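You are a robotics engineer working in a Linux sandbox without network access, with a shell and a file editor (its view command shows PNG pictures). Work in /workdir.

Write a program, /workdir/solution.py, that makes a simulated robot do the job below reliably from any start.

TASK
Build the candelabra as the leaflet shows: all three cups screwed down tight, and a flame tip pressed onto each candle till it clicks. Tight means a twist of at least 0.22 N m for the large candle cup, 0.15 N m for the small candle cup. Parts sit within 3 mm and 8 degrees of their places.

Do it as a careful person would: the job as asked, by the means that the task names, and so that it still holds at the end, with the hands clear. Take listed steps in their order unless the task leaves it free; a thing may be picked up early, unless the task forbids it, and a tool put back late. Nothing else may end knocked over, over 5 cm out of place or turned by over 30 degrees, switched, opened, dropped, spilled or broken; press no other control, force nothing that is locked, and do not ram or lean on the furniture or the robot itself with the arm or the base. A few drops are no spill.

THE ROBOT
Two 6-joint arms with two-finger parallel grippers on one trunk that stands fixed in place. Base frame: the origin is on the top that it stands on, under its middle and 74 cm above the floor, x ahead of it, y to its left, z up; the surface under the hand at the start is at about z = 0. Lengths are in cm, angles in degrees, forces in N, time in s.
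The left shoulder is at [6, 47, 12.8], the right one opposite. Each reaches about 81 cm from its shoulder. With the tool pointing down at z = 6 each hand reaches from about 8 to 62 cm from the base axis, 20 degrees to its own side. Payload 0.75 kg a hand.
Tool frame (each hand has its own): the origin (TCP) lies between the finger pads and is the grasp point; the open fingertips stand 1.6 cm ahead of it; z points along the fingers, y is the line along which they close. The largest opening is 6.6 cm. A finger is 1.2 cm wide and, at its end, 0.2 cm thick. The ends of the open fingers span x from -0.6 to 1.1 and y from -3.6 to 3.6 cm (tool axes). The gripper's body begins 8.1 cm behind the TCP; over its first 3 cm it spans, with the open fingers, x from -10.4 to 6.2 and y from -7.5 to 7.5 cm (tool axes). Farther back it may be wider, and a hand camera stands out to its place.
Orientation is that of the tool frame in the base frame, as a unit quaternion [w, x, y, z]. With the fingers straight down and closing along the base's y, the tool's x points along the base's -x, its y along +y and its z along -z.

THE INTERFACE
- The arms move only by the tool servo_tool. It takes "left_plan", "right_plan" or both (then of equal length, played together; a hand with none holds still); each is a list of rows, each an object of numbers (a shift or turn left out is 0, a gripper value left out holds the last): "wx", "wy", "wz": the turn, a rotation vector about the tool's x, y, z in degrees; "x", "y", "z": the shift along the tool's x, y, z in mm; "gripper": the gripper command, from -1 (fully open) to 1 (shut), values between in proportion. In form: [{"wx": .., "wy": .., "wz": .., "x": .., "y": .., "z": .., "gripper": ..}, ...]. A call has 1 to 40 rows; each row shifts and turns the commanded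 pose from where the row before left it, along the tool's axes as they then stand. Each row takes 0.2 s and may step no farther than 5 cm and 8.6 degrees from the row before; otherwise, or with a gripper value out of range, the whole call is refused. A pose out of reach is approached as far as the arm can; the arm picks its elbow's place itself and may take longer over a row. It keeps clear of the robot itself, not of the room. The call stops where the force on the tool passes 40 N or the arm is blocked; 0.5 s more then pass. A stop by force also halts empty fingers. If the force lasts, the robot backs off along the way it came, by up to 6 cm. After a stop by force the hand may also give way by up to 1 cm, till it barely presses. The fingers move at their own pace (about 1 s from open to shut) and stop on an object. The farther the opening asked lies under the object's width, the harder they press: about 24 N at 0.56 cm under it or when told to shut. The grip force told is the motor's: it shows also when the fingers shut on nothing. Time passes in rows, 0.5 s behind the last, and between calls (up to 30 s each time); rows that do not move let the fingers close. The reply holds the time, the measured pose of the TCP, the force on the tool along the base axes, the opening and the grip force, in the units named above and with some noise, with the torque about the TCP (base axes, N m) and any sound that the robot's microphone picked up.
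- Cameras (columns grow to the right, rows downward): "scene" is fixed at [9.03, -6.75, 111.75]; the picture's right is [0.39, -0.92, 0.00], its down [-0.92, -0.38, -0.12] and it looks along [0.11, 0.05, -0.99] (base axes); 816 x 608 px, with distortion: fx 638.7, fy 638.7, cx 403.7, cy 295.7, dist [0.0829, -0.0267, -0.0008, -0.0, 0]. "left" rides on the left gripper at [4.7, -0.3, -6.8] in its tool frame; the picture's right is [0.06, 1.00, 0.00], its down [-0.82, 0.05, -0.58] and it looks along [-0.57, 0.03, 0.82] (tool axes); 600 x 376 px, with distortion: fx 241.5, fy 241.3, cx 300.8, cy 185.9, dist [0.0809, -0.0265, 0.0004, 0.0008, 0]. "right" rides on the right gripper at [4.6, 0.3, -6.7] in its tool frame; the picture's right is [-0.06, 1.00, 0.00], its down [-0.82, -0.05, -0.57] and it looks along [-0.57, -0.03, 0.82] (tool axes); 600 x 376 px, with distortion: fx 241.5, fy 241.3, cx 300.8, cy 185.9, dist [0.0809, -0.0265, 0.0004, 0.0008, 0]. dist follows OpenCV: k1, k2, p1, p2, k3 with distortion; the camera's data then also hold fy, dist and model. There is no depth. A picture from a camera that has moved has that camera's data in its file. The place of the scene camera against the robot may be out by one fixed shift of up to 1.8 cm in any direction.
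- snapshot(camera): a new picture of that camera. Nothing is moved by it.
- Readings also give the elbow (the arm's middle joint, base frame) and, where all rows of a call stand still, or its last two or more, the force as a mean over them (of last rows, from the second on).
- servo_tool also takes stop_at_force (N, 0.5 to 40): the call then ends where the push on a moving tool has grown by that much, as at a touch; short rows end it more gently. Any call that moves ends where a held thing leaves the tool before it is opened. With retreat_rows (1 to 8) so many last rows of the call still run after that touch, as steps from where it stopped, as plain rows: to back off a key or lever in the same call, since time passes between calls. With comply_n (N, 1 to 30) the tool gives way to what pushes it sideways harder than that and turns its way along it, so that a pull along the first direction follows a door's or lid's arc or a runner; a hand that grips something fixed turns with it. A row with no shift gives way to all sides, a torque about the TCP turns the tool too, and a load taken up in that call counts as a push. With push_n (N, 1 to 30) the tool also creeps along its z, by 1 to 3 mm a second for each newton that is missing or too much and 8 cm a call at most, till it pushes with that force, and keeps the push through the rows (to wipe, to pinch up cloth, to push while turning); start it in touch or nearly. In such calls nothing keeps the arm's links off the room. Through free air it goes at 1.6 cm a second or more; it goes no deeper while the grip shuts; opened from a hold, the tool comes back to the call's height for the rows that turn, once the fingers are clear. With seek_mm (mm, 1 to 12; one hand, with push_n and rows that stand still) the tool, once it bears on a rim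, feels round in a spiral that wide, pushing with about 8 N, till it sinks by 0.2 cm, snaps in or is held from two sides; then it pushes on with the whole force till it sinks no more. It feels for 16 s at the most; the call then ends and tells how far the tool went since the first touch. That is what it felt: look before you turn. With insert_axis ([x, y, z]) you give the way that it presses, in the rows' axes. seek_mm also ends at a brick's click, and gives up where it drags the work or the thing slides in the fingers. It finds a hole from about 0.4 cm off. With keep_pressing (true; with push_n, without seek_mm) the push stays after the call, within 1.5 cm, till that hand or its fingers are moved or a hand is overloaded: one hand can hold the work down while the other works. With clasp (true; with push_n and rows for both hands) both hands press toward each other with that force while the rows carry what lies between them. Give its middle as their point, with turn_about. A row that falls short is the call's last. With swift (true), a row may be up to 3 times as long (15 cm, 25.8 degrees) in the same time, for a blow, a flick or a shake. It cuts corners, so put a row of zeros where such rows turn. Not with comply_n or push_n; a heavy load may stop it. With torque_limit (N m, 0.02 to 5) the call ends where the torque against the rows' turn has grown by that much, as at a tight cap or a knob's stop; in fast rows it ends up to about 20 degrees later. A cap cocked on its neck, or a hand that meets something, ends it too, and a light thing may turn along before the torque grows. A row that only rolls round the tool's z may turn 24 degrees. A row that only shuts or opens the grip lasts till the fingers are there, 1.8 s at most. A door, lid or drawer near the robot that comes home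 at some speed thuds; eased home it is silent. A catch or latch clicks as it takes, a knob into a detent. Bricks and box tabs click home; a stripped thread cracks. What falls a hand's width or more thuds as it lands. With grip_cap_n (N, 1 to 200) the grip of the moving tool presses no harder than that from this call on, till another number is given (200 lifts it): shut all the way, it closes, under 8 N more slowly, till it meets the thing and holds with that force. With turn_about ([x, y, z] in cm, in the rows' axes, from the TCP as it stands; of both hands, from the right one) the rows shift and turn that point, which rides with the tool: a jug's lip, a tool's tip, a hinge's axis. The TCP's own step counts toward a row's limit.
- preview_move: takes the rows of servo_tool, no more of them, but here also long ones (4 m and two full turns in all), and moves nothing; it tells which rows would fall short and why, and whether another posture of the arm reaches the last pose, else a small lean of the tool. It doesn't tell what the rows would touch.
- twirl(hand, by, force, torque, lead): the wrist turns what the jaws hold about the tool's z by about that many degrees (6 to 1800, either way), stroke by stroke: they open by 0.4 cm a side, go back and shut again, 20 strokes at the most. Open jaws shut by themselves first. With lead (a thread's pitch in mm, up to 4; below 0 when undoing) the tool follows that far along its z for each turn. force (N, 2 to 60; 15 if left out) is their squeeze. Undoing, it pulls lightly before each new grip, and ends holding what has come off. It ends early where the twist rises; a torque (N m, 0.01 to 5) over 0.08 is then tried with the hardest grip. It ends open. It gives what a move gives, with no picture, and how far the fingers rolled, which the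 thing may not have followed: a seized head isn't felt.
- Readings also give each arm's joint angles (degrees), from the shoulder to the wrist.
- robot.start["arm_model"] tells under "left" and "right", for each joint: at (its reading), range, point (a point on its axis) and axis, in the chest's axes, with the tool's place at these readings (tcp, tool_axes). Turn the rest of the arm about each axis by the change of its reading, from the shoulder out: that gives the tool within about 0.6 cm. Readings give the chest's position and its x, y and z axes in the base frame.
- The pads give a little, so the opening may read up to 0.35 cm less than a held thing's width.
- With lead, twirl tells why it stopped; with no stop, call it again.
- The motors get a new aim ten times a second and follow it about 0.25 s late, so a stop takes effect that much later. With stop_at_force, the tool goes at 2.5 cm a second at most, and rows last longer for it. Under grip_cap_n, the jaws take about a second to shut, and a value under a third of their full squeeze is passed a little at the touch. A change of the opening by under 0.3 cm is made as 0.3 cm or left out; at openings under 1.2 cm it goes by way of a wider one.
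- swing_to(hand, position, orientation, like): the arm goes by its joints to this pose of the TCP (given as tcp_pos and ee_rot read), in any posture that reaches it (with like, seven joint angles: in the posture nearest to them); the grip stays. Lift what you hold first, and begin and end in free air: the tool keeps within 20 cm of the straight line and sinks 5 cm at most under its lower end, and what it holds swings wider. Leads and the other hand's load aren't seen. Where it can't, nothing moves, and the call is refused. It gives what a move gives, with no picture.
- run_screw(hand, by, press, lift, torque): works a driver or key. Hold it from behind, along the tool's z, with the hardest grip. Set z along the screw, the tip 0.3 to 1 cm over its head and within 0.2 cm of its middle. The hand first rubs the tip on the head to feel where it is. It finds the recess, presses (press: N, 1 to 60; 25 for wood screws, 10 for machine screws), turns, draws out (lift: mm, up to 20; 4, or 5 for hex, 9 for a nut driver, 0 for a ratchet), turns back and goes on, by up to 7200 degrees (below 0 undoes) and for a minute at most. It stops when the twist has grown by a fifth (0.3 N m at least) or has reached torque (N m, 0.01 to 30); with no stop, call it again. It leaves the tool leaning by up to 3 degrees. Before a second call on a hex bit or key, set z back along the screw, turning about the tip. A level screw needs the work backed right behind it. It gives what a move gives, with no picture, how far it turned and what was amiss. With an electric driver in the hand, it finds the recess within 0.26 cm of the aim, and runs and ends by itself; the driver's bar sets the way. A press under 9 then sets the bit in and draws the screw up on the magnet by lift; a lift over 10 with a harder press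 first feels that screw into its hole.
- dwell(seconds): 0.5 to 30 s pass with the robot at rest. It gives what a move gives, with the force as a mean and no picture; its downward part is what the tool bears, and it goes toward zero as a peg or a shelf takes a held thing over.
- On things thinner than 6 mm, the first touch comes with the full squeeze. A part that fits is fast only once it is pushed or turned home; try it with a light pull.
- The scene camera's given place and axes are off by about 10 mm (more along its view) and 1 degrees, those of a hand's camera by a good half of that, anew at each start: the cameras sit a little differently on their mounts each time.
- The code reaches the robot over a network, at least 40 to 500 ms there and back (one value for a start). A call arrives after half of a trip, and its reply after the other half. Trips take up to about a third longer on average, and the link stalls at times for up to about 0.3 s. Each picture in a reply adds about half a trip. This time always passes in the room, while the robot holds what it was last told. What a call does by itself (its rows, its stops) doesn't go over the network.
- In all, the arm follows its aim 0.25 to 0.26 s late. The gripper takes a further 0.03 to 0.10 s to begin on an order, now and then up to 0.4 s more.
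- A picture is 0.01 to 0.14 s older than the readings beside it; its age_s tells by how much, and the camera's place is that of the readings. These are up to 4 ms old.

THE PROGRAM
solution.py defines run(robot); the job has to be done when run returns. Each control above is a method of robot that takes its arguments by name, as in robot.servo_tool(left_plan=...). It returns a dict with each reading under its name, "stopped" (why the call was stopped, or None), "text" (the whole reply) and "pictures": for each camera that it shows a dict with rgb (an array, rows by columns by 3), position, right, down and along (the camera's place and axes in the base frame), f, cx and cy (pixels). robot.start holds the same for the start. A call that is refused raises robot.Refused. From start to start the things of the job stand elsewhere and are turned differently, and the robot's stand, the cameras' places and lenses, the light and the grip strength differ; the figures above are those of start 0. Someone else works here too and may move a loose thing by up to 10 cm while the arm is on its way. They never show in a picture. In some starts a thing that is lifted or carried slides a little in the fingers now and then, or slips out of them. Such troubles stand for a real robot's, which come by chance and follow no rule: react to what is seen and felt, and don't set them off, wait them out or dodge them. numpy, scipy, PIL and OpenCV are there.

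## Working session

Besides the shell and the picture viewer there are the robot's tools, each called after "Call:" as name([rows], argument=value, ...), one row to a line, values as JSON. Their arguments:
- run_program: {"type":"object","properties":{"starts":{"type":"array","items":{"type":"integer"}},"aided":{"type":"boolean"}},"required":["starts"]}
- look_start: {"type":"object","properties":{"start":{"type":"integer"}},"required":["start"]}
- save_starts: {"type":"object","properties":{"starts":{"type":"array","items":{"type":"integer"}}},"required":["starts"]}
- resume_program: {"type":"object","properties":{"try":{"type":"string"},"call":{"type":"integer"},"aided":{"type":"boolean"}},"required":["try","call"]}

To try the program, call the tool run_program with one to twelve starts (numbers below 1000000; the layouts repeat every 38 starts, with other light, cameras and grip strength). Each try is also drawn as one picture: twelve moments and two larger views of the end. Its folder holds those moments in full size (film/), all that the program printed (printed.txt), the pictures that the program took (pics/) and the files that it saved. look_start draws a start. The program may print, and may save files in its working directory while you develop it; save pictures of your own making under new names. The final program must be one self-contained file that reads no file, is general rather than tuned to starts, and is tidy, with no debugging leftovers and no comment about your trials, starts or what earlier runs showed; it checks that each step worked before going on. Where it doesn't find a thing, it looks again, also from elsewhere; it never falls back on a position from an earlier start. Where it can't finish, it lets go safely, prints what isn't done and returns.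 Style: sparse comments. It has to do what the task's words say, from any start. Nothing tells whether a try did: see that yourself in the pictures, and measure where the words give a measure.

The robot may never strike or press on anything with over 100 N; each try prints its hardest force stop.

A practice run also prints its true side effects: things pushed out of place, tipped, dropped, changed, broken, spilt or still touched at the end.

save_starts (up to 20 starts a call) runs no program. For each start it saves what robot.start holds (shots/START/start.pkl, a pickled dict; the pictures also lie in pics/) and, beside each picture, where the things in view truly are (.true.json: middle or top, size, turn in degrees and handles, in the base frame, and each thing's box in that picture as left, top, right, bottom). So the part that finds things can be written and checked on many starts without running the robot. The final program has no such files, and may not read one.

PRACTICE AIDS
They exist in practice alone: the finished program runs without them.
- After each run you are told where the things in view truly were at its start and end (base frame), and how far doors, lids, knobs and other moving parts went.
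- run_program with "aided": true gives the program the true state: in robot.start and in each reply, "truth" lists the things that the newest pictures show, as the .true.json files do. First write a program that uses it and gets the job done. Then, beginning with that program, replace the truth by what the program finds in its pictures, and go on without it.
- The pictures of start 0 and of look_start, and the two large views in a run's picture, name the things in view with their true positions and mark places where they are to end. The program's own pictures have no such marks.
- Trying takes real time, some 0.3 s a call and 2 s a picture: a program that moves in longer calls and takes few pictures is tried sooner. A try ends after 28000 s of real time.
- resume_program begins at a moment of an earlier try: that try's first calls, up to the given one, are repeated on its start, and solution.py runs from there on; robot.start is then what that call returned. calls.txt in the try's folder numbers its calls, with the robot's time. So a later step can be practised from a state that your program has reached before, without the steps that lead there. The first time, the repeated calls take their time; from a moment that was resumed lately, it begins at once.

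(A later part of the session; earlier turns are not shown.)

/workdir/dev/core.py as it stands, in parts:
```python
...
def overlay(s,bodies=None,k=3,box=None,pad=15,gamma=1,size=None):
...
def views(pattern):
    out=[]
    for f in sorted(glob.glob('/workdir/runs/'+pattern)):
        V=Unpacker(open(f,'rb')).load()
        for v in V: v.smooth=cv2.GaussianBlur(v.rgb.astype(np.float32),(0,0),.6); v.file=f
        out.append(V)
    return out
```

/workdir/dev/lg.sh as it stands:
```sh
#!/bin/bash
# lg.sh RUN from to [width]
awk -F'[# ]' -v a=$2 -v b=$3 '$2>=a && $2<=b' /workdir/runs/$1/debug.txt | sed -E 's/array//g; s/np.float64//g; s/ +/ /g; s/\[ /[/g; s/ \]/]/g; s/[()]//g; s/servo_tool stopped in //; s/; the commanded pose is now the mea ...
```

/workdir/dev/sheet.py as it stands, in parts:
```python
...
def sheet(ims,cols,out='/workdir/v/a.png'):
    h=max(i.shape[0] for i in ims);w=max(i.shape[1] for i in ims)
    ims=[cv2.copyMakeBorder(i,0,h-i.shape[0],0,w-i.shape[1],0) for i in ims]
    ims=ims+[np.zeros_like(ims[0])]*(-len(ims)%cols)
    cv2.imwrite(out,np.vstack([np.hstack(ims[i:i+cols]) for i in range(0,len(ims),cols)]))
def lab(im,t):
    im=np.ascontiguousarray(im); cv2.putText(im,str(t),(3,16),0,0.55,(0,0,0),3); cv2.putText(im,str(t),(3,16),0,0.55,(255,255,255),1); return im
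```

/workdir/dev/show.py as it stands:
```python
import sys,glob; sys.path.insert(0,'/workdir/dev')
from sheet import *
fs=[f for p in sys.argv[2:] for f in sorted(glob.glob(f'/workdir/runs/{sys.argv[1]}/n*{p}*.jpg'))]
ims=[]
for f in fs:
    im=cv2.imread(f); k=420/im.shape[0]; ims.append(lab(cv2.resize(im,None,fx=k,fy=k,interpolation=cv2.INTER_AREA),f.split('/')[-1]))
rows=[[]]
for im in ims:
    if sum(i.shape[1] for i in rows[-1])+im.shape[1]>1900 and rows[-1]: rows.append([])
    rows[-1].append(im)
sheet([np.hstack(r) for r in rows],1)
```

```bash
cd /workdir; cat > /tmp/a.py <<'E'
import sys; sys.path.insert(0,'/workdir/dev')
from core import *
ims=[]
for V in views('046_start93/v14*_gauge_flame.pkl'):
    for v in V:
        ims.append(lab(overlay(v,k=3.2,box=(215,0,415,170)),v.file[-22:]))
sheet(ims,3)
E
python3 /tmp/a.py; cat dev/sheet.py
```

```text
import sys,pickle,cv2,numpy as np
def sheet(ims,cols,out='/workdir/v/a.png'):
    h=max(i.shape[0] for i in ims);w=max(i.shape[1] for i in ims)
    ims=[cv2.copyMakeBorder(i,0,h-i.shape[0],0,w-i.shape[1],0) for i in ims]
    ims=ims+[np.zeros_like(ims[0])]*(-len(ims)%cols)
    cv2.imwrite(out,np.vstack([np.hstack(ims[i:i+cols]) for i in range(0,len(ims),cols)]))
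def lab(im,t):
    im=np.ascontiguousarray(im); cv2.putText(im,str(t),(3,16),0,0.55,(0,0,0),3); cv2.putText(im,str(t),(3,16),0,0.55,(255,255,255),1); return im
```

View /workdir/v/a.png

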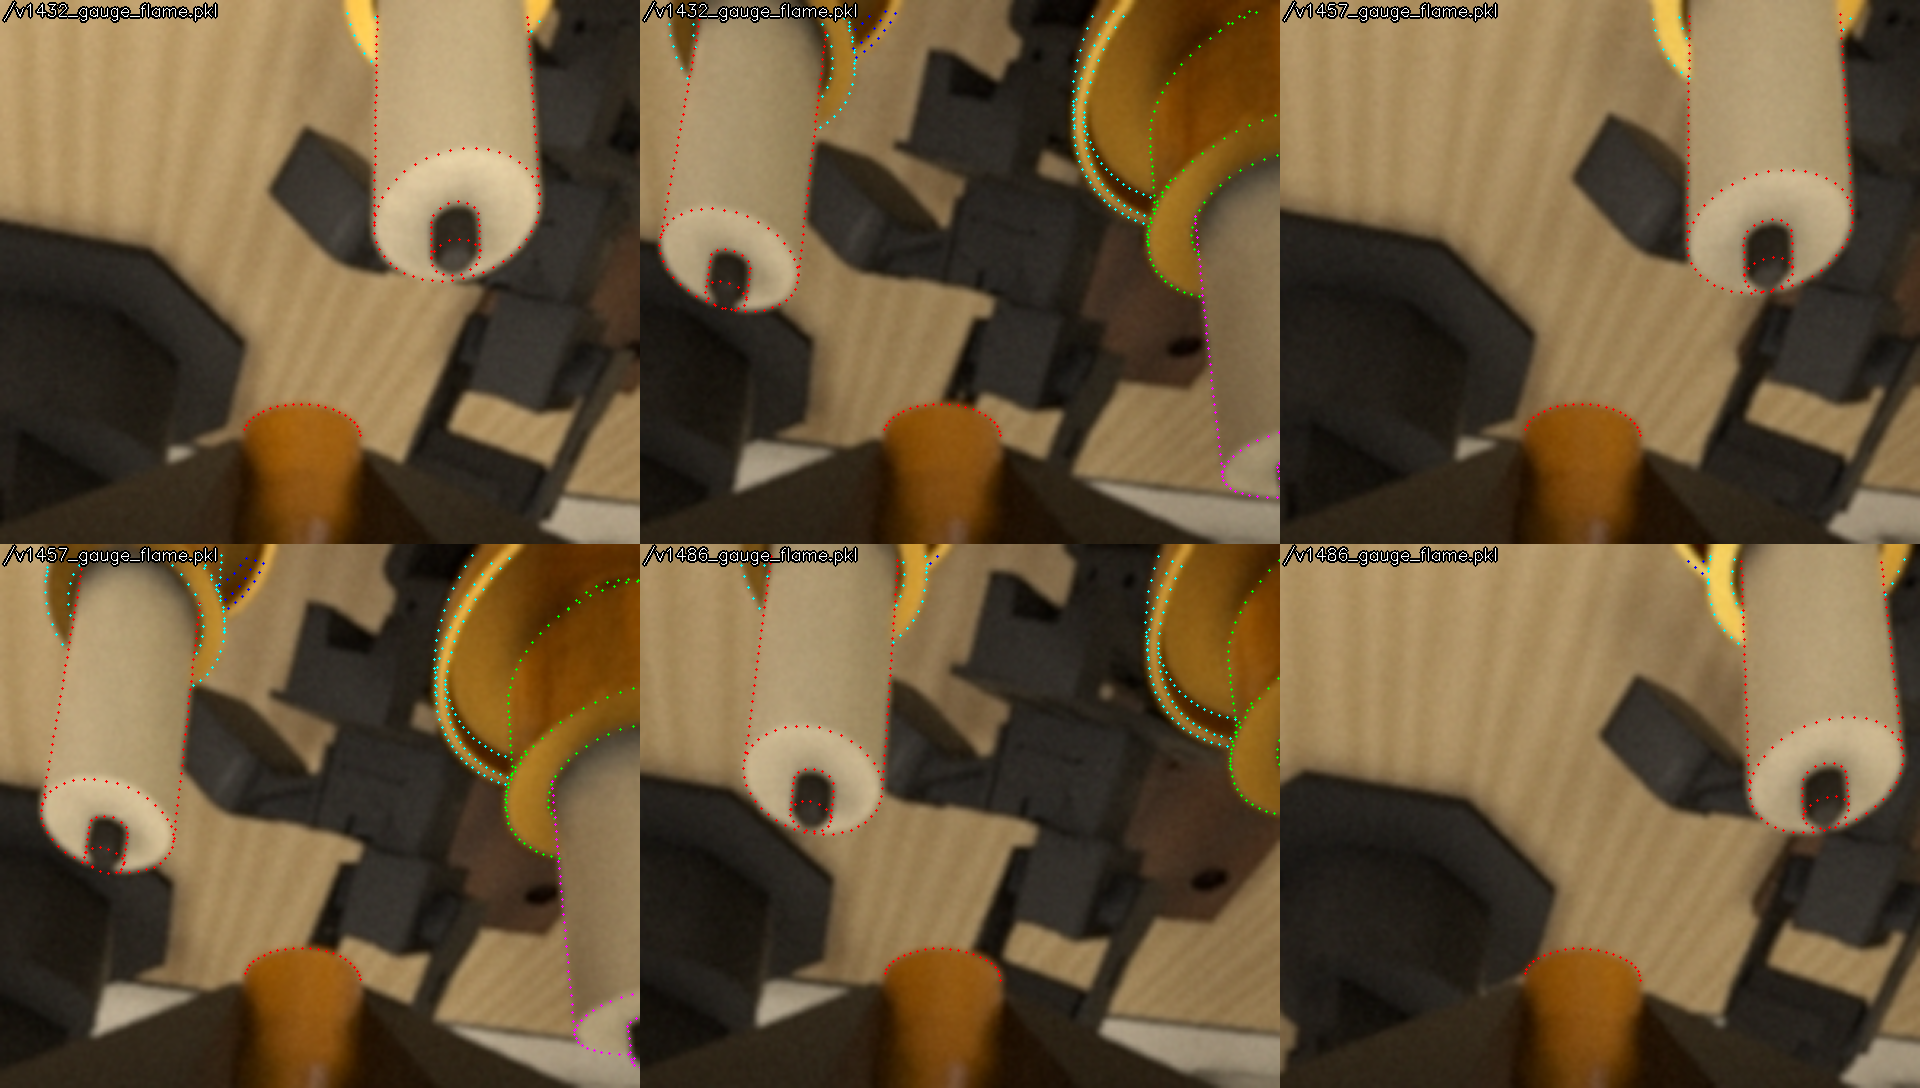

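```bash
cd /workdir; dev/lg.sh 046_start100 1020 1135 250; python3 dev/show.py 046_start100 '10[4-9]?_gauge' '110?_gauge' '1131_gauge' 
```

```text
#1027 resight small cup 0.82 [17.75 6.24 1.7] tilt 0.05 [[17.4, 6.5, 1.7], -156.0, 0]
#1027 PLAN small cup [17.74 6.24 1.7] right True cost 1.15 tilt 0.0 fall 0.0 [15.22 -11.93 15.82] [77. 45. 58. 2. 78. 35.] [75. 1. 96. 2. 83. 84.]
#1030 resight small cup 0.79 [17.76 6.25 1.7] tilt 0.01 [[17.4, 6.5, 1.7], -156.0, 0]
#1034 resight small cup 0.79 [17.74 6.22 1.7] tilt 0.02 [[17.4, 6.5, 1.7], -156.0, 0]
#1041 reached -0.46 [0.02, 0.14, 0.46], [0.18, -0.19, -0.21]
#1048 hold small cup [0.26 0.4 0.43] open 2.61 [-0.56 -0.03 0.25 -0.45 2.31 -0.]
#1057 braced left 2.85 [-62. 30. 98. -65. 29. 1.] tilt 45.0 err [0.06 0.5 -0.32] [1.2 0.17 0.27] [-3.8, 10.4, 11.8] [[23.0, -10.4, 9.9], -31.0, 0]
#1058 hold small cup [0.44 0.43 0.37] open 2.61 [-0.07 -0.02 0.13 -0.08 0.39 0.]
#1064 gauge f67 lp60 h64 sc63 b0 uc0 sp70 v47 a0 sp74 lc63 a57 foot [-0.04 -0.05 0.07 -0.04 0.19 -0.66] held [0.4, 0.45] [0.02 0.01 -0.02 -0.47 0.41 0.03] doubt [0.74 1.23 0.42]
#1078 entered 0.72 [[14.4, -11.4, 18.6], 153.0, 5] [[23.0, -10.4, 9.9], -31.0, 0]
#1079 stroke 62.0 [0.12]
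#1086 regrip [0.78 -0.98 0.46] [0.46 0.59 -0.33]
#1087 TROUBLE the fingers missed the small cup | regrip < screw < fit < attempt
#1105 gauge f78 lp81 h50 sc74 b62 uc73 sc8 sp59 v58 a60 sp27 lc84 a60 foot [0.03 -0.02 0.18 -0.01 -0.11 0.85]
#1105 FOUND [] missing []
#1108 gauge f74 lp68 h66 sc68 b0 uc44 sc23 sp58 v8 a0 sp50 lc69 a47 foot [-0. -0.04 0.01 0.06 0.49 0.05]
#1112 gauge f42 lp72 h71 sc74 b0 uc48 sc18 sp51 v14 a0 sp48 lc52 a23 foot [0.03 -0. 0.08 -0.16 0.06 -0.02]
#1119 reached -0.08 [-0. , 0.05, 0.08], [0.13, -0.04, -0.08]
#1120 TROUBLE the fingers missed the small cup | take < take_again < fit < attempt
#1129 gauge f80 lp76 h58 sc74 b57 uc74 sc13 sp57 v59 a58 sp24 lc85 a74 foot [-0.06 0.05 0.15 -0.04 -0.11 -0.81]
#1129 FOUND [] missing []
#1131 gauge f76 lp75 h57 sc75 b0 uc40 sc13 sp61 v22 a0 sp36 lc64 a33 foot [0.06 -0.01 -0.02 -0.11 0.37 -0.07]
#1131 TROUBLE the candelabra is not where it was | gauge < resight < take < take_again < fit < attempt
```

View /workdir/v/a.png

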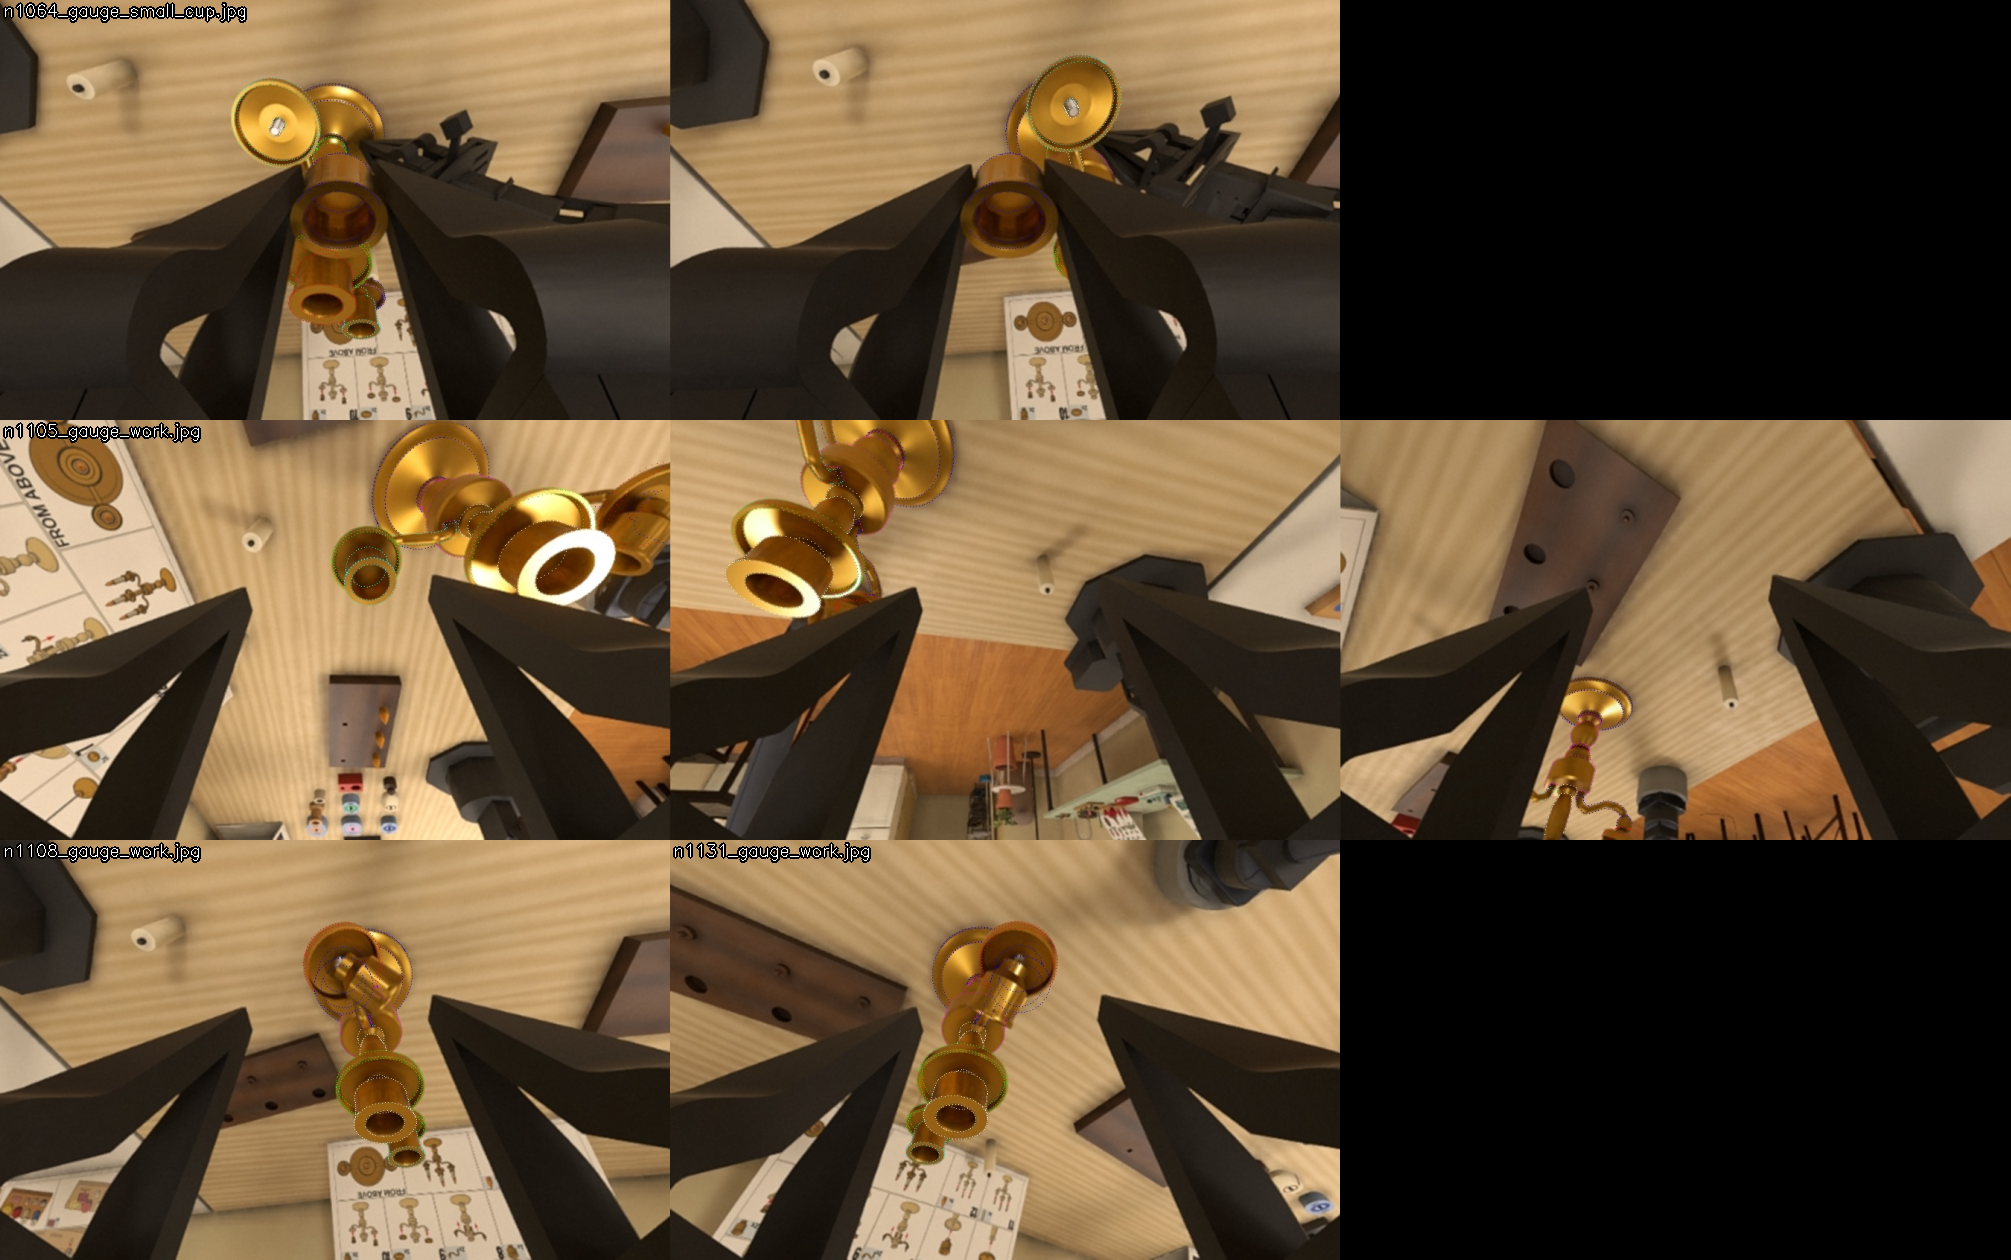

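```bash
cd /workdir; cat > dev/holds.py <<'E'
import sys,re,glob,collections,numpy as np
S=collections.defaultdict(list); G=collections.defaultdict(list); R=collections.defaultdict(list)
for run in sys.argv[1:]:
  for d in sorted(glob.glob(f'/workdir/runs/{run}*')):
    kind=None
    for l in open(d+'/debug.txt'):
        l=re.sub(r'\s+',' ',l)
        if m:=re.match(r'#(\d+) PLAN ([a-z ]+) \[',l): kind=m[2]
        if m:=re.match(r'#(\d+) reached (\S+)',l): R[kind].append(float(m[2]))
        if m:=re.match(r'#(\d+) hold ([a-z ]+) \[(.*?)\]',l): S[m[2]].append((max(map(float,m[3].split())),d.split('start')[1]+'#'+m[1]))
        if m:=re.match(r'#(\d+) gauge .* held \[(.*?)\] \[(.*?)\]',l): G[kind].append((np.mean([float(x) for x in m[2].split(',')]),np.linalg.norm([float(x) for x in m[3].split()[:3]]),d.split('start')[1]+'#'+m[1]))
for k in S:
    s=np.array([x[0] for x in S[k]]); print(k,len(s),np.percentile(s,[0,10,50,90]).round(2),'reached',np.percentile(R[k],[0,50,100]).round(2) if R[k] else '',' '.join(f'{t}:{v:.2f}' for v,t in S[k] if v<.5))
    print('    gauge',' '.join(f'{t}:{v:.2f}/{j:.2f}' for v,j,t in G[k] if v<.45 or j>.25))
E
python3 dev/holds.py 046; grep -n "CLOSE" src/*.py | head -3
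```

```text
foot 24 [0.71 0.78 0.86 0.91] reached [-0.37 -0.09  0.12] 
    gauge 
vase 24 [0.56 0.61 0.65 0.72] reached [-0.32 -0.06  0.07] 
    gauge 
bead 26 [0.69 0.73 0.77 0.83] reached [-0.2  -0.06  0.16] 
    gauge 93#227:0.29/0.33
hub 23 [0.54 0.57 0.61 0.68] reached [-0.3  -0.06  0.02] 
    gauge 
upper column 22 [0.77 0.8  0.83 0.86] reached [-0.32 -0.07  0.07] 
    gauge 102#424:0.44/0.24
large pan 24 [0.35 0.47 0.57 0.74] reached [-0.23 -0.04  0.35] 100#397:0.48 102#548:0.49 106#403:0.48 93#459:0.44 93#462:0.47 95#387:0.35 95#390:0.48
    gauge 97#476:0.44/0.28
large cup 53 [0.24 0.29 0.73 0.81] reached [-0.54 -0.21 -0.02] 104#579:0.37 104#581:0.25 104#583:0.29 104#585:0.29 104#587:0.29 104#589:0.30 106#498:0.24 106#500:0.29 106#502:0.28 106#504:0.32 106#550:0.27 106#552:0.29 106#554:0.31 106#599:0.26 106#601:0.30
    gauge 
arm 168 [0.37 0.58 0.71 0.77] reached [-0.38 -0.07  0.32] 98#686:0.37 98#886:0.49
    gauge 97#744:0.70/0.29 98#667:0.58/0.27 98#679:0.70/0.27 98#686:0.40/0.34
small pan 44 [0.44 0.47 0.56 0.75] reached [-0.4  -0.12  0.  ] 100#768:0.46 102#889:0.48 104#935:0.49 105#1476:0.48 105#1486:0.44 106#894:0.46 106#977:0.49 106#987:0.44 92#739:0.47 98#1114:0.48 98#1183:0.48 98#1194:0.48
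    gauge 100#839:0.49/0.38 93#938:0.43/0.33 97#807:0.45/0.30
small cup 60 [0.37 0.59 0.71 0.81] reached [-0.46 -0.16  0.03] 100#1048:0.43 100#1058:0.44 106#1154:0.37 106#1164:0.45
    gauge 100#1064:0.43/0.03 101#937:0.36/0.77 105#1671:0.39/0.74 95#1002:0.34/0.80
candle 69 [0.27 0.59 0.84 0.94] reached [-0.23 -0.11  0.15] 97#1404:0.37 97#1500:0.27
    gauge 97#1360:0.36/0.69 97#1387:0.24/0.80 97#1410:0.41/0.27 97#1482:0.35/0.86
flame 56 [0.48 0.63 0.82 0.9 ] reached [-0.3  -0.11  0.17] 95#1557:0.48 97#1603:0.49
    gauge 104#1473:0.65/0.70 92#1355:0.78/0.25
src/g_find.py:3:CLOSE = (14, 11, 8, 6, 4, 3, 2, 1.5, 1.5)
src/g_find.py:116:    return ndimage.binary_fill_holes(cv2.morphologyEx(mask.astype(np.uint8), cv2.MORPH_CLOSE, np.ones((3, 3))))
src/g_find.py:139:    around = cv2.morphologyEx(bright, cv2.MORPH_CLOSE, np.ones((15, 15)))
```

```bash
cd /workdir; dev/lg.sh 046_start104 560 600 200 | grep -v " f "; dev/lg.sh 046_start106 480 610 200 | grep -v " f " | grep -v " c "; ls runs/046_start*/v*.pkl | sed 's/.*\/v[0-9]*_//' | sort | uniq -c; cat dev/whole.py
```

```text
#561 resight large cup 0.66 [7.65 2.24 1.71] tilt 0.05 [[7.7, 2.1, 1.7], -138.0, 0]
#565 resight large cup 0.58 [7.7 2.14 1.71] tilt 0.08 [[7.7, 2.1, 1.7], -138.0, 0]
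#572 reached -0.29 [0.14, -0.09, 0.28], [-0.23, -0.33, 0.13]
#579 hold large cup [0.37 0.32 0.26] open 3.22 [-0.22 -0. 0.4 -0.56 0.38 0.39]
#581 hold large cup [0.25 0.21 0.21] open 3.22 [0.01 0.02 0.09 0.7 -1.9 -0.47]
#581 TROUBLE the large cup slipped in the fingers | check_hold < set_down < fetch < bring < fit < attempt
#581 PLAN large cup [7.7 2.14 1.7] left aside cost 0.59 tilt 33.48 fall 0.0 [12. 8. 0.] [-65. 24. 96. -32. 79. 125.] [-66. 26. 99. -31. 73. 128.]
#583 hold large cup [0.29 0.28 0.23] open 3.22 [0.01 0. 0.01 0.36 -0.43 -0.24]
#583 TROUBLE the large cup slipped in the fingers | check_hold < set_down < put_aside < let_go < attempt
#583 PLAN large cup [7.7 2.14 1.7] left aside cost 0.59 tilt 33.06 fall 0.0 [12. 8. 0.] [-65. 23. 98. -31. 77. 126.] [-66. 25. 100. -31. 73. 128.]
#585 hold large cup [0.29 0.27 0.23] open 3.22 [-0. -0. 0.01 0.11 0.01 -0.07]
#585 TROUBLE the large cup slipped in the fingers | check_hold < set_down < put_aside < let_go < attempt
#585 PLAN large cup [7.7 2.14 1.7] left aside cost 0.59 tilt 33.07 fall 0.0 [12. 8. 0.] [-65. 22. 99. -31. 77. 126.] [-66. 25. 100. -31. 73. 128.]
#587 hold large cup [0.29 0.27 0.23] open 3.22 [-0.02 -0.01 0.04 0.3 0.05 -0.19]
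#587 TROUBLE the large cup slipped in the fingers | check_hold < set_down < put_aside < let_go < attempt
#587 PLAN large cup [7.7 2.14 1.7] left aside cost 0.59 tilt 33.13 fall 0.0 [12. 8. 0.] [-66. 22. 99. -31. 76. 126.] [-66. 25. 100. -32. 72. 129.]
#589 hold large cup [0.3 0.27 0.23] open 3.22 [-0. 0. 0. 0.08 0.11 -0.05]
#480 resight large cup 0.79 [21.9 3.7 1.7] tilt 0.03 [[21.6, 3.7, 1.7], 79.0, 0]
#484 resight large cup 0.83 [21.89 3.68 1.7] tilt 0.03 [[21.6, 3.7, 1.7], 79.0, 0]
#491 reached -0.39 [-0.09, 0.28, 0.39], [0.65, 0.04, 0.17]
#498 hold large cup [0.12 0.24 0.22] open 3.22 [-0.58 -0. 0.67 -0.13 1.51 0.]
#498 TROUBLE the large cup slipped in the fingers | check_hold < lift < fetch < bring < fit < attempt
#498 PLAN large cup [21.89 3.68 1.7] right aside cost 0.44 tilt 1.52 fall 0.0 [22. 4. 0.] [74. 42. 58. -3. 83. 12.] [73. 40. 66. -2. 73. -18.]
#500 hold large cup [0.29 0.26 0.26] open 3.22 [-0.01 -0. 0. -0.69 0.66 0.02]
#500 TROUBLE the large cup slipped in the fingers | check_hold < set_down < put_aside < let_go < attempt
#500 PLAN large cup [21.89 3.68 1.7] right aside cost 0.43 tilt 2.32 fall 0.0 [22. 4. 0.] [73. 38. 63. -2. 77. -18.] [73. 40. 66. -1. 73. -49.]
#502 hold large cup [0.28 0.26 0.23] open 3.22 [0.01 -0.03 -0. -0.59 0. 0.02]
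#502 TROUBLE the large cup slipped in the fingers | check_hold < set_down < put_aside < let_go < attempt
#502 PLAN large cup [21.89 3.68 1.7] right aside cost 0.43 tilt 2.59 fall 0.0 [22. 4. 0.] [73. 38. 63. -2. 77. -49.] [72. 40. 66. -1. 72. -64.]
#504 hold large cup [0.32 0.3 0.26] open 3.22 [-0. 0.02 0.01 -0.32 -0.41 0.02]
#518 resight large cup 0.74 [22.18 3.73 1.7] tilt 0.03 [[22.0, 3.8, 1.7], 154.0, 0]
#527 gauge f81 h71 b71 uc66 v65 lp70 foot [0.04 0.13 0.16 0.33 -0.3 -0.15]
#527 gauge f81 h69 b64 uc66 v64 lp69 foot [0.01 0.01 0.16 0.31 -0.28 -0.14]
#527 FOUND [] missing []
#527 PLAN large cup [22.25 3.93 1.7] right True cost 0.99 tilt 0.0 fall 0.0 [23.02 -10.77 18.69] [73. 43. 62. -3. 76. 12.] [66. 8. 82. -3. 91. 135.]
#532 resight large cup 0.79 [22.24 3.75 1.7] tilt 0.02 [[22.0, 3.8, 1.7], 154.0, 0]
#536 resight large cup 0.83 [22.24 3.75 1.7] tilt 0.01 [[22.0, 3.8, 1.7], 154.0, 0]
#543 reached -0.54 [-0.19, 0.08, 0.54], [0.25, 0.11, 0.43]
#550 hold large cup [0.26 0.27 0.24] open 3.22 [-0.43 -0.01 0.52 -0.55 1.74 -0.]
#550 TROUBLE the large cup slipped in the fingers | check_hold < lift < fetch < bring < fit < attempt
#550 PLAN large cup [22.24 3.75 1.7] right aside cost 0.46 tilt 1.82 fall 0.0 [22. 4. 0.] [73. 42. 58. -3. 83. 12.] [73. 40. 66. -2. 73. -33.]
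#552 hold large cup [0.29 0.28 0.24] open 3.22 [-0. -0.04 0. -0.13 0.41 -0.]
#552 TROUBLE the large cup slipped in the fingers | check_hold < set_down < put_aside < let_go < attempt
#552 PLAN large cup [22.24 3.75 1.7] right aside cost 0.52 tilt 2.25 fall 0.0 [22. 6. 0.] [73. 38. 62. -2. 77. -33.] [74. 44. 59. -3. 76. -17.]
#554 hold large cup [0.31 0.27 0.23] open 3.22 [-0. 0.06 -0.01 0.18 0.47 -0.01]
#568 resight large cup 0.78 [21.86 5.54 1.7] tilt 0.01 [[21.6, 5.6, 1.7], -175.0, 0]
#576 gauge f81 h73 b74 uc70 v59 lp74 foot [-0.04 -0.03 0.13 0.39 -0.23 -0.16]
#576 gauge f81 h75 b71 uc70 v60 lp72 foot [-0.01 -0.01 0.12 0.4 -0.28 -1.5]
#576 FOUND [] missing []
#576 PLAN large cup [21.89 5.7 1.7] right True cost 1.19 tilt 0.0 fall 0.0 [22.98 -10.83 18.65] [74. 47. 55. -3. 79. -47.] [66. 8. 82. -3. 90. 133.]
#581 resight large cup 0.76 [21.87 5.54 1.7] tilt 0.03 [[21.6, 5.6, 1.7], -175.0, 0]
#585 resight large cup 0.8 [21.85 5.52 1.7] tilt 0.01 [[21.6, 5.6, 1.7], -175.0, 0]
#592 reached -0.43 [0.02, 0.15, 0.43], [0.61, -0.18, 0.02]
#599 hold large cup [0.25 0.26 0.24] open 3.22 [-0.41 0.03 0.65 0.67 2.33 -0.01]
#599 TROUBLE the large cup slipped in the fingers | check_hold < lift < fetch < bring < fit < attempt
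#599 PLAN large cup [21.85 5.52 1.7] right aside cost 0.5 tilt 2.43 fall 0.0 [22. 6. 0.] [74. 46. 50. -3. 86. -47.] [74. 44. 59. -2. 76. 13.]
#601 hold large cup [0.3 0.27 0.24] open 3.22 [-0.01 -0. 0.03 0.24 0.08 -0.01]
     14 found.pkl
     29 gauge_flame.pkl
     22 gauge_small_pan.pkl
import sys; sys.path.insert(0,'/workdir/dev')
import harness
def run(robot):
    harness.STATE.update(creep=('arm','flame','candle'),dump=('found','gauge_small pan','gauge_flame')); harness.deadline(5400)
    try: harness.run(robot)
    except (Exception,harness.Timeout): harness.dbg(harness.traceback.format_exc()); print('crashed')
```

```bash
cd /workdir; python3 - <<'E'
import sys; sys.path.insert(0,'dev')
from sheet import *
import glob
ims=[]
for p in ['104/n0579_hold','104/n0581_hold','106/n0498_hold','106/n1154_hold','100/n1048_hold','95/n0387_hold','93/n0459_hold','105/n1486_hold','98/n0686_hold','97/n1404_hold','95/n1557_hold','97/n1603_hold']:
    f=glob.glob('runs/046_start'+p+'*')[0]; im=cv2.imread(f)[100:480,220:700]; ims.append(lab(im,p))
sheet(ims,4)
E
```

```text
(no output)
```

View /workdir/v/a.png

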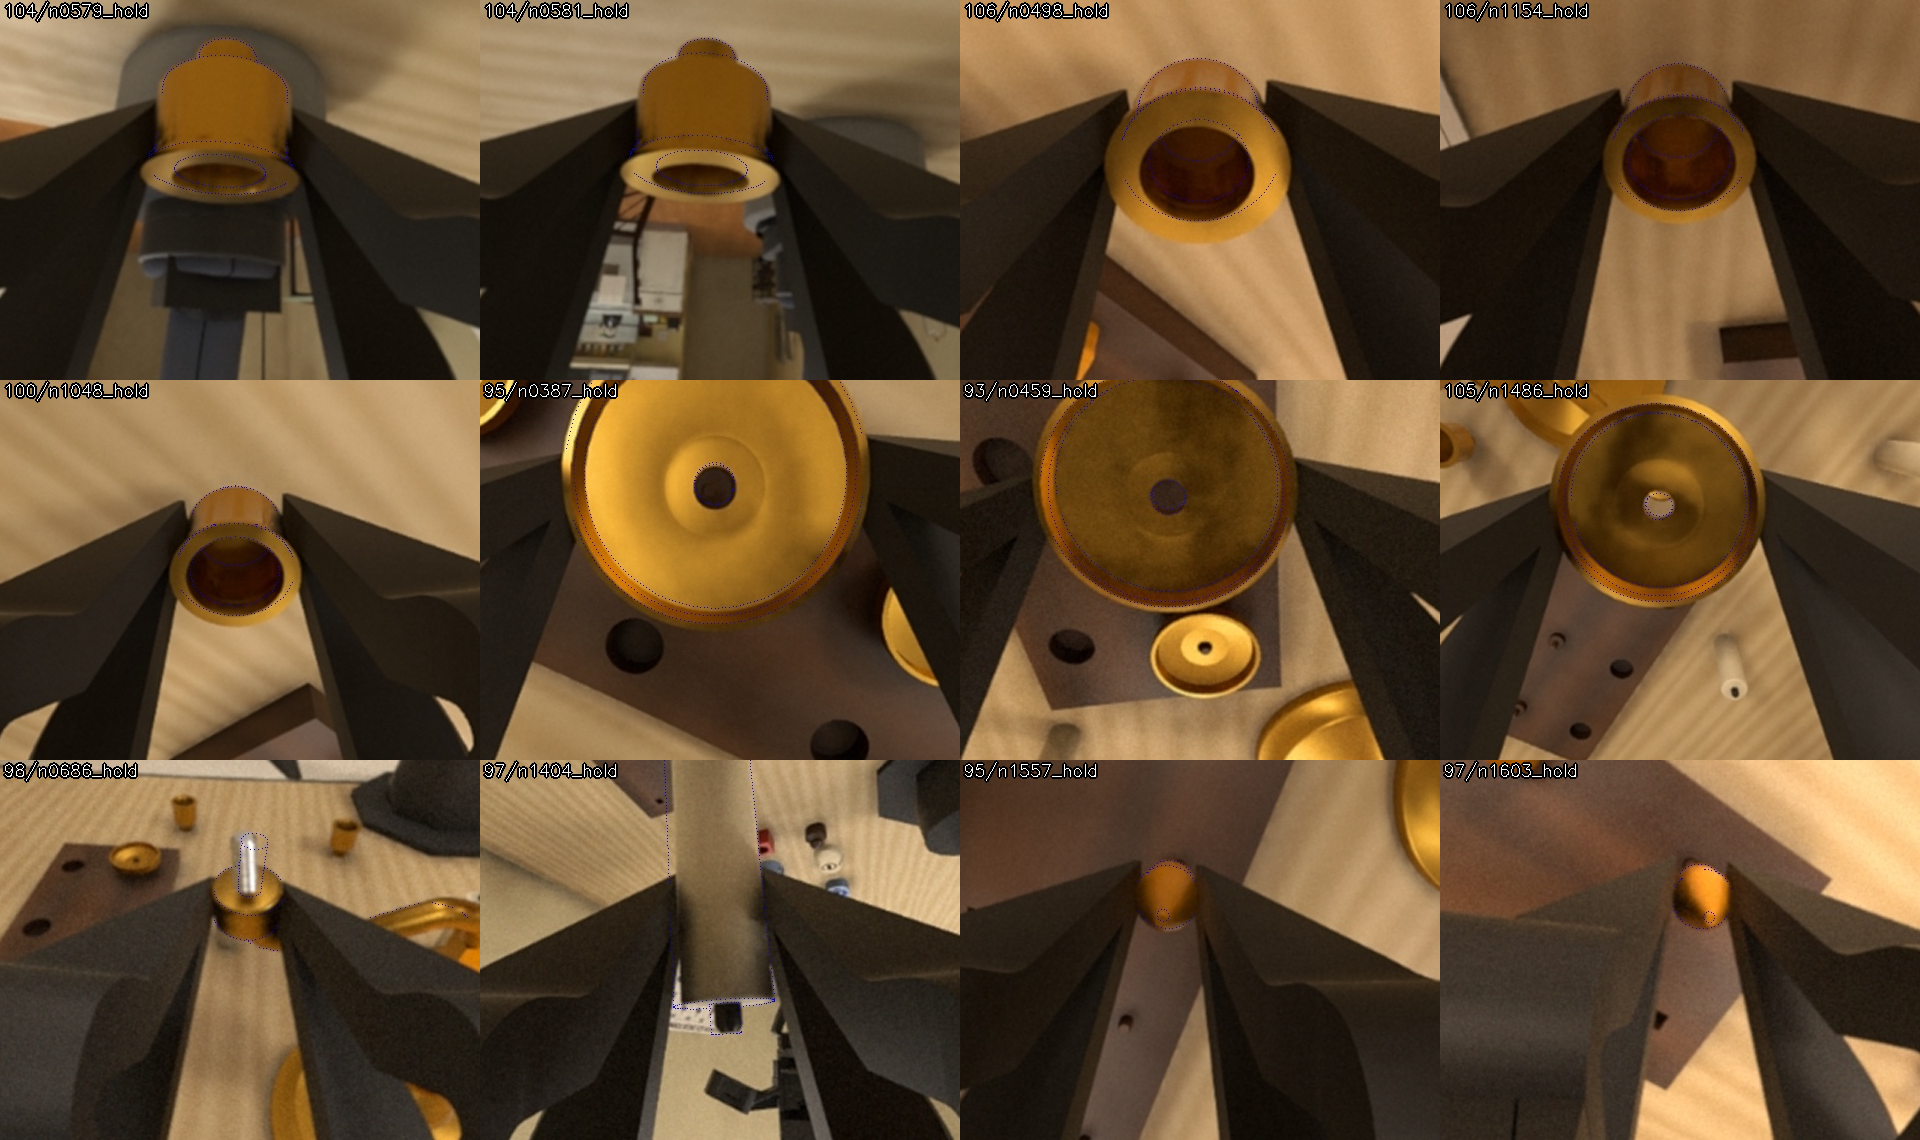

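```bash
cd /workdir; grep -h "" /dev/null; for d in runs/046_*; do grep -E "resight" $d/debug.txt | sed -E 's/array//g; s/ +/ /g; s/[()]//g' | awk -v d=${d#*start} '{for(i=3;i<=NF;i++) if($i ~ /^0\.[0-9]+$/){ if($i<0.52) print d,$0; break}}' | cut -c1-130; done; sed -n 1,110p src/g_find.py
```

```text
102 #464 resight large pan 0.41 [ 40.24 -31.52 2.57] tilt 0.01 [[39.8, -31.3, 2.6], -94.0, 0]
102 #478 resight large pan 0.4 [ 40.25 -31.48 2.57] tilt 0.01 [[39.8, -31.3, 2.6], -94.0, 0]
102 #522 resight large pan 0.24 [ 12.41 -27.96 3.07] tilt 55.88 [[7.0, -27.4, 0.6], 164.0, 0]
102 #1228 resight candle 1.05 [ 34.02 -54.21 3.35] tilt 0.3 [[33.7, -54.0, 3.4], -115.0, 0]
102 #1281 resight candle 1.03 [ 28.16 -54.05 3.35] tilt 0.25 [[27.9, -53.9, 3.4], 140.0, 0]
104 #547 resight large cup 0.01 [11.85 7.6 1.7 ] tilt 0.0 [[7.7, 2.1, 1.7], -138.0, 0]
104 #1314 resight candle 1.01 [ 38.36 -19.93 3.36] tilt 0.02 [[38.3, -19.7, 3.4], 177.0, 0]
105 #52 resight foot 0.1 [31.53 -3.21 9.85] tilt 0.02 [[26.6, -8.3, 9.9], -81.0, 0]
105 #364 resight large pan 0.45 [ 32.84 -30.6 2.57] tilt 0.12 [[32.9, -30.3, 2.6], -88.0, 0]
105 #372 resight large pan 0.47 [ 32.87 -30.59 2.57] tilt 0.14 [[32.9, -30.3, 2.6], -88.0, 0]
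105 #1052 resight arm 0.51 [29.74 5.71 1.6 ] tilt 35.94 [[30.0, 6.0, 1.5], -150.0, 29]
105 #1243 resight arm 0.45 [29.71 5.37 1.36] tilt 37.31 [[30.3, 5.8, 1.5], -150.0, 29]
105 #1317 resight arm 0.26 [29.98 5.84 1.52] tilt 43.58 [[29.8, 6.9, 0.7], -110.0, 90]
105 #1462 resight small pan 0.47 [ 32.28 -22.26 2.56] tilt 0.0 [[32.3, -21.9, 2.6], -89.0, 0]
105 #1869 resight candle 1.04 [45.95 -4.32 3.36] tilt 0.08 [[45.9, -3.8, 3.4], -56.0, 0]
106 #866 resight small pan 0.48 [ 35.25 -43.1 2.57] tilt 0.08 [[34.8, -43.0, 2.6], -90.0, 0]
106 #937 resight small pan 0.43 [ 35.15 -26.08 2.56] tilt 0.01 [[34.7, -26.0, 2.6], -91.0, 0]
106 #947 resight small pan 0.47 [ 35.16 -25.92 2.56] tilt 0.06 [[34.7, -26.0, 2.6], -91.0, 0]
106 #950 resight small pan 0.43 [ 35.12 -25.95 2.56] tilt 0.1 [[34.7, -26.0, 2.6], -91.0, 0]
106 #963 resight small pan 0.48 [ 34.99 -26.05 2.57] tilt 0.1 [[34.7, -26.0, 2.6], -91.0, 0]
106 #1309 resight candle 1.0 [ 46.96 -42.03 3.35] tilt 0.28 [[46.6, -41.9, 3.4], 40.0, 0]
92 #374 resight large pan 0.46 [ 35. -35.86 2.56] tilt 0.02 [[35.6, -35.3, 2.6], -92.0, 0]
92 #722 resight small pan 0.47 [ 34.62 -44.45 2.57] tilt 0.06 [[35.2, -44.0, 2.6], -91.0, 0]
92 #1081 resight candle 1.04 [ 9.19 -31.79 3.35] tilt 0.03 [[9.7, -31.5, 3.4], 163.0, 0]
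92 #1085 resight candle 1.06 [ 9.17 -31.76 3.35] tilt 0.11 [[9.7, -31.5, 3.4], 163.0, 0]
93 #406 resight large pan 0.43 [ 32.03 -28.64 2.56] tilt 0.02 [[31.7, -28.6, 2.6], -87.0, 0]
93 #419 resight large pan 0.42 [ 32.04 -28.57 2.56] tilt 0.03 [[31.7, -28.6, 2.6], -87.0, 0]
93 #432 resight large pan 0.42 [ 32.05 -28.65 2.56] tilt 0.01 [[31.7, -28.6, 2.6], -87.0, 0]
93 #836 resight small pan 0.51 [ 32.38 -37.19 2.56] tilt 0.01 [[32.1, -37.2, 2.6], -87.0, 0]
93 #1338 resight candle 1.0 [ 12.54 -35.43 3.36] tilt 0.06 [[12.3, -35.5, 3.4], 108.0, 0]
95 #373 resight large pan 0.46 [ 33.73 -23.76 2.56] tilt 0.03 [[33.8, -23.6, 2.6], -89.0, 0]
95 #767 resight small pan 0.43 [ 33.86 -32.31 2.56] tilt 0.06 [[33.9, -32.2, 2.6], -89.0, 0]
95 #777 resight small pan 0.42 [ 33.84 -32.39 2.56] tilt 0.06 [[33.9, -32.2, 2.6], -89.0, 0]
95 #788 resight small pan 0.49 [ 33.87 -32.31 2.56] tilt 0.06 [[33.9, -32.2, 2.6], -89.0, 0]
97 #453 resight large pan 0.47 [ 33.39 -25.7 2.56] tilt 0.02 [[33.3, -25.6, 2.6], -87.0, 0]
97 #777 resight small pan 0.5 [ 33.76 -34.36 2.56] tilt 0.01 [[33.6, -34.3, 2.6], -87.0, 0]
97 #842 resight small pan 0.49 [ 32.89 -17.41 2.56] tilt 0.0 [[32.7, -17.3, 2.6], -88.0, 0]
98 #429 resight large pan 0.51 [ 41.45 -22.4 2.57] tilt 0.22 [[41.2, -22.3, 2.6], -91.0, 0]
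98 #826 resight arm 0.49 [23.57 8.06 1.52] tilt 36.34 [[24.0, 8.0, 1.5], 179.0, 29]
98 #937 resight arm 0.47 [23.65 7.88 1.28] tilt 38.54 [[24.4, 7.9, 1.5], 177.0, 29]
98 #974 resight arm 0.47 [24. 8.06 1.5 ] tilt 37.12 [[24.5, 8.1, 1.5], 179.0, 29]
98 #1469 resight candle 1.04 [ 6.66 -24.13 3.35] tilt 0.03 [[6.4, -24.0, 3.4], -57.0, 0]
98 #1473 resight candle 1.02 [ 6.64 -24.14 3.35] tilt 0.09 [[6.4, -24.0, 3.4], -57.0, 0]
98 #1531 resight candle 1.02 [ 32.13 -23.01 3.35] tilt 0.29 [[31.9, -22.9, 3.4], 117.0, 0]
# ---------------------------------------------------------------- finding the parts

CLOSE = (14, 11, 8, 6, 4, 3, 2, 1.5, 1.5)
RACK = 2.1
RACKED = {'large pan': 2.03, 'small pan': 2.03, 'flame': 2.2}
COMPASS = ring(1, 0, np.pi / 8)[:, :2]
# Per kind: points that show dark, and plain ones to compare them with.
MARKS = {'hub': (corners((-SOCKET, SOCKET), [0], [2.8]), corners([0], (-SOCKET, SOCKET), [2.8])),
         'candle': (corners([0], [0], [6.55]), ring(0.7, 5.9, 0.6))}
CENTRES = {kind: (cloud.min(0) + cloud.max(0)) / 2 for kind, cloud in CLOUDS.items()}
SKINS = {kind: thinned(np.vstack([apply(T, shape.cloud) for shape, T in shapes if shape.tone == BRASS]), 0.6)
         for kind, shapes in SHAPES.items() if kind not in ('foot', 'candle')}


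class Part:
    def __init__(self, kind, pose):
        self.kind, self.fast = kind, False
        self.lay(pose, False)

    def lay(self, pose, steady=True):
        """The part lies loose. If it is known how it rests, it can only shift and spin."""
        middle = CENTRES[self.kind]
        low = apply(pose, CLOUDS[self.kind])[:, 2].min()
        upright = abs(pose[2, 2]) > 0.9999 and self.kind != 'arm'
        rise, lean = (0.03 if low < 0.01 or self.kind in RACKED else 0.15, 0.2) if upright else (0.06, 1) if steady else (0.4, 20)
        spin = 20 * (self.kind == 'hub' or not upright)
        self.chain = [Var(shift(apply(pose, middle)), (1.5, 1.5, rise), (lean, lean, spin)), placed(pose, 0), shift(-middle)]

    def mount(self, host, offset, play, lean, spin):
        self.chain = host.chain + [Var(offset, play, (lean, lean, spin))]

    def ground(self):
        """Sets a part that is nearly on the table, or on its rack, right down on it."""
        pose = self.pose
        if abs(pose[2, 2]) > 0.997 and self.kind != 'arm':
            pose = aligned(pose, Z * np.sign(pose[2, 2]))
        low = apply(pose, CLOUDS[self.kind])[:, 2].min()
        floor = 0 if low < 0.6 else RACKED.get(self.kind, low) if abs(low - RACK) < 0.5 else low
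        self.lay(shift((floor - low) * Z) @ pose, False)

    @property
    def pose(self):
        return resolve(self.chain)[0]

    @property
    def centre(self):
        return apply(self.pose, CENTRES[self.kind])

    def cloud(self):
        return apply(self.pose, CLOUDS[self.kind])

    def body(self, margin=None):
        return Body(SHAPES[self.kind], self.chain, margin)


class Spot:
    """A patch of a picture that may be a part."""

    def __init__(self, sight, pixels, height, clipped):
        self.sight, self.pixels, self.clipped = sight, pixels, clipped
        self.middle = (pixels.min(0) + pixels.max(0)) / 2
        self.place = sight.on_plane(self.middle, height)
        ray = self.place - sight.pose[:3, 3]
        self.far, self.steep = norm(ray), -unit(ray)[2]
        self.scale = ray @ sight.pose[:3, 2] / sight.focal[0]
        self.area = len(pixels) * self.scale ** 3 * sight.focal[0] / self.far
        self.worth = self.steep / self.far * (0.3 if clipped else 1) * min(self.area, 6) ** 0.5

    def usable(self):
        return self.steep > 0.45 and self.far < 55 and -6 < self.place[0] < 70 and -66 < self.place[1] < 56


def table_colour(sights):
    samples, grid = [], corners(range(6, 50, 2), range(-50, 42, 2), [0])
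    for sight in sights:
        seen = grid[sight.sees(grid)]
        samples += list(sample(sight.smooth, sight.project(seen)[None])[0]) if len(seen) else []
    return np.median(np.log(np.array(samples) + 4), 0)


def tints(sight):
    """How much brighter, redder and bluer than the table each pixel is."""
    red, green, blue = np.moveaxis(np.log(sight.smooth + 4) - sight.arm.table, 2, 0)
    return green, red - green, blue - green


def covered(sight, bodies, grow):
    mask, camera = np.zeros(sight.rgb.shape[:2], np.uint8), sight.pose
    for body in bodies:
        T = body.pose
        for shape, offset in body.shapes:
            points = apply(T @ offset, shape.cloud)
            points = points[unit(points - camera[:3, 3]) @ camera[:3, 2] > 0.3]
            if len(points) > 2:
                cv2.fillConvexPoly(mask, cv2.convexHull(sight.project(points, camera).round().astype(np.int32)), 1)
    return cv2.dilate(mask, np.ones((2 * grow + 1,) * 2, np.uint8)) > 0


def taken_up(sight, known, grow=2):
    """The pixels that the robot or a known part fills."""
    return covered(sight, [body for body in sight.bodies if body.margin is not None] + [part.body() for part in known], grow)


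def patches(mask, bridge=1):
    labels = ndimage.label(cv2.dilate(mask.astype(np.uint8), np.ones((bridge, bridge))), np.ones((3, 3)))[0] * mask
    return [np.argwhere(labels[box] == k + 1)[:, ::-1] + [box[1].start, box[0].start]
            for k, box in enumerate(ndimage.find_objects(labels))]


def brass_mask(sight):
```

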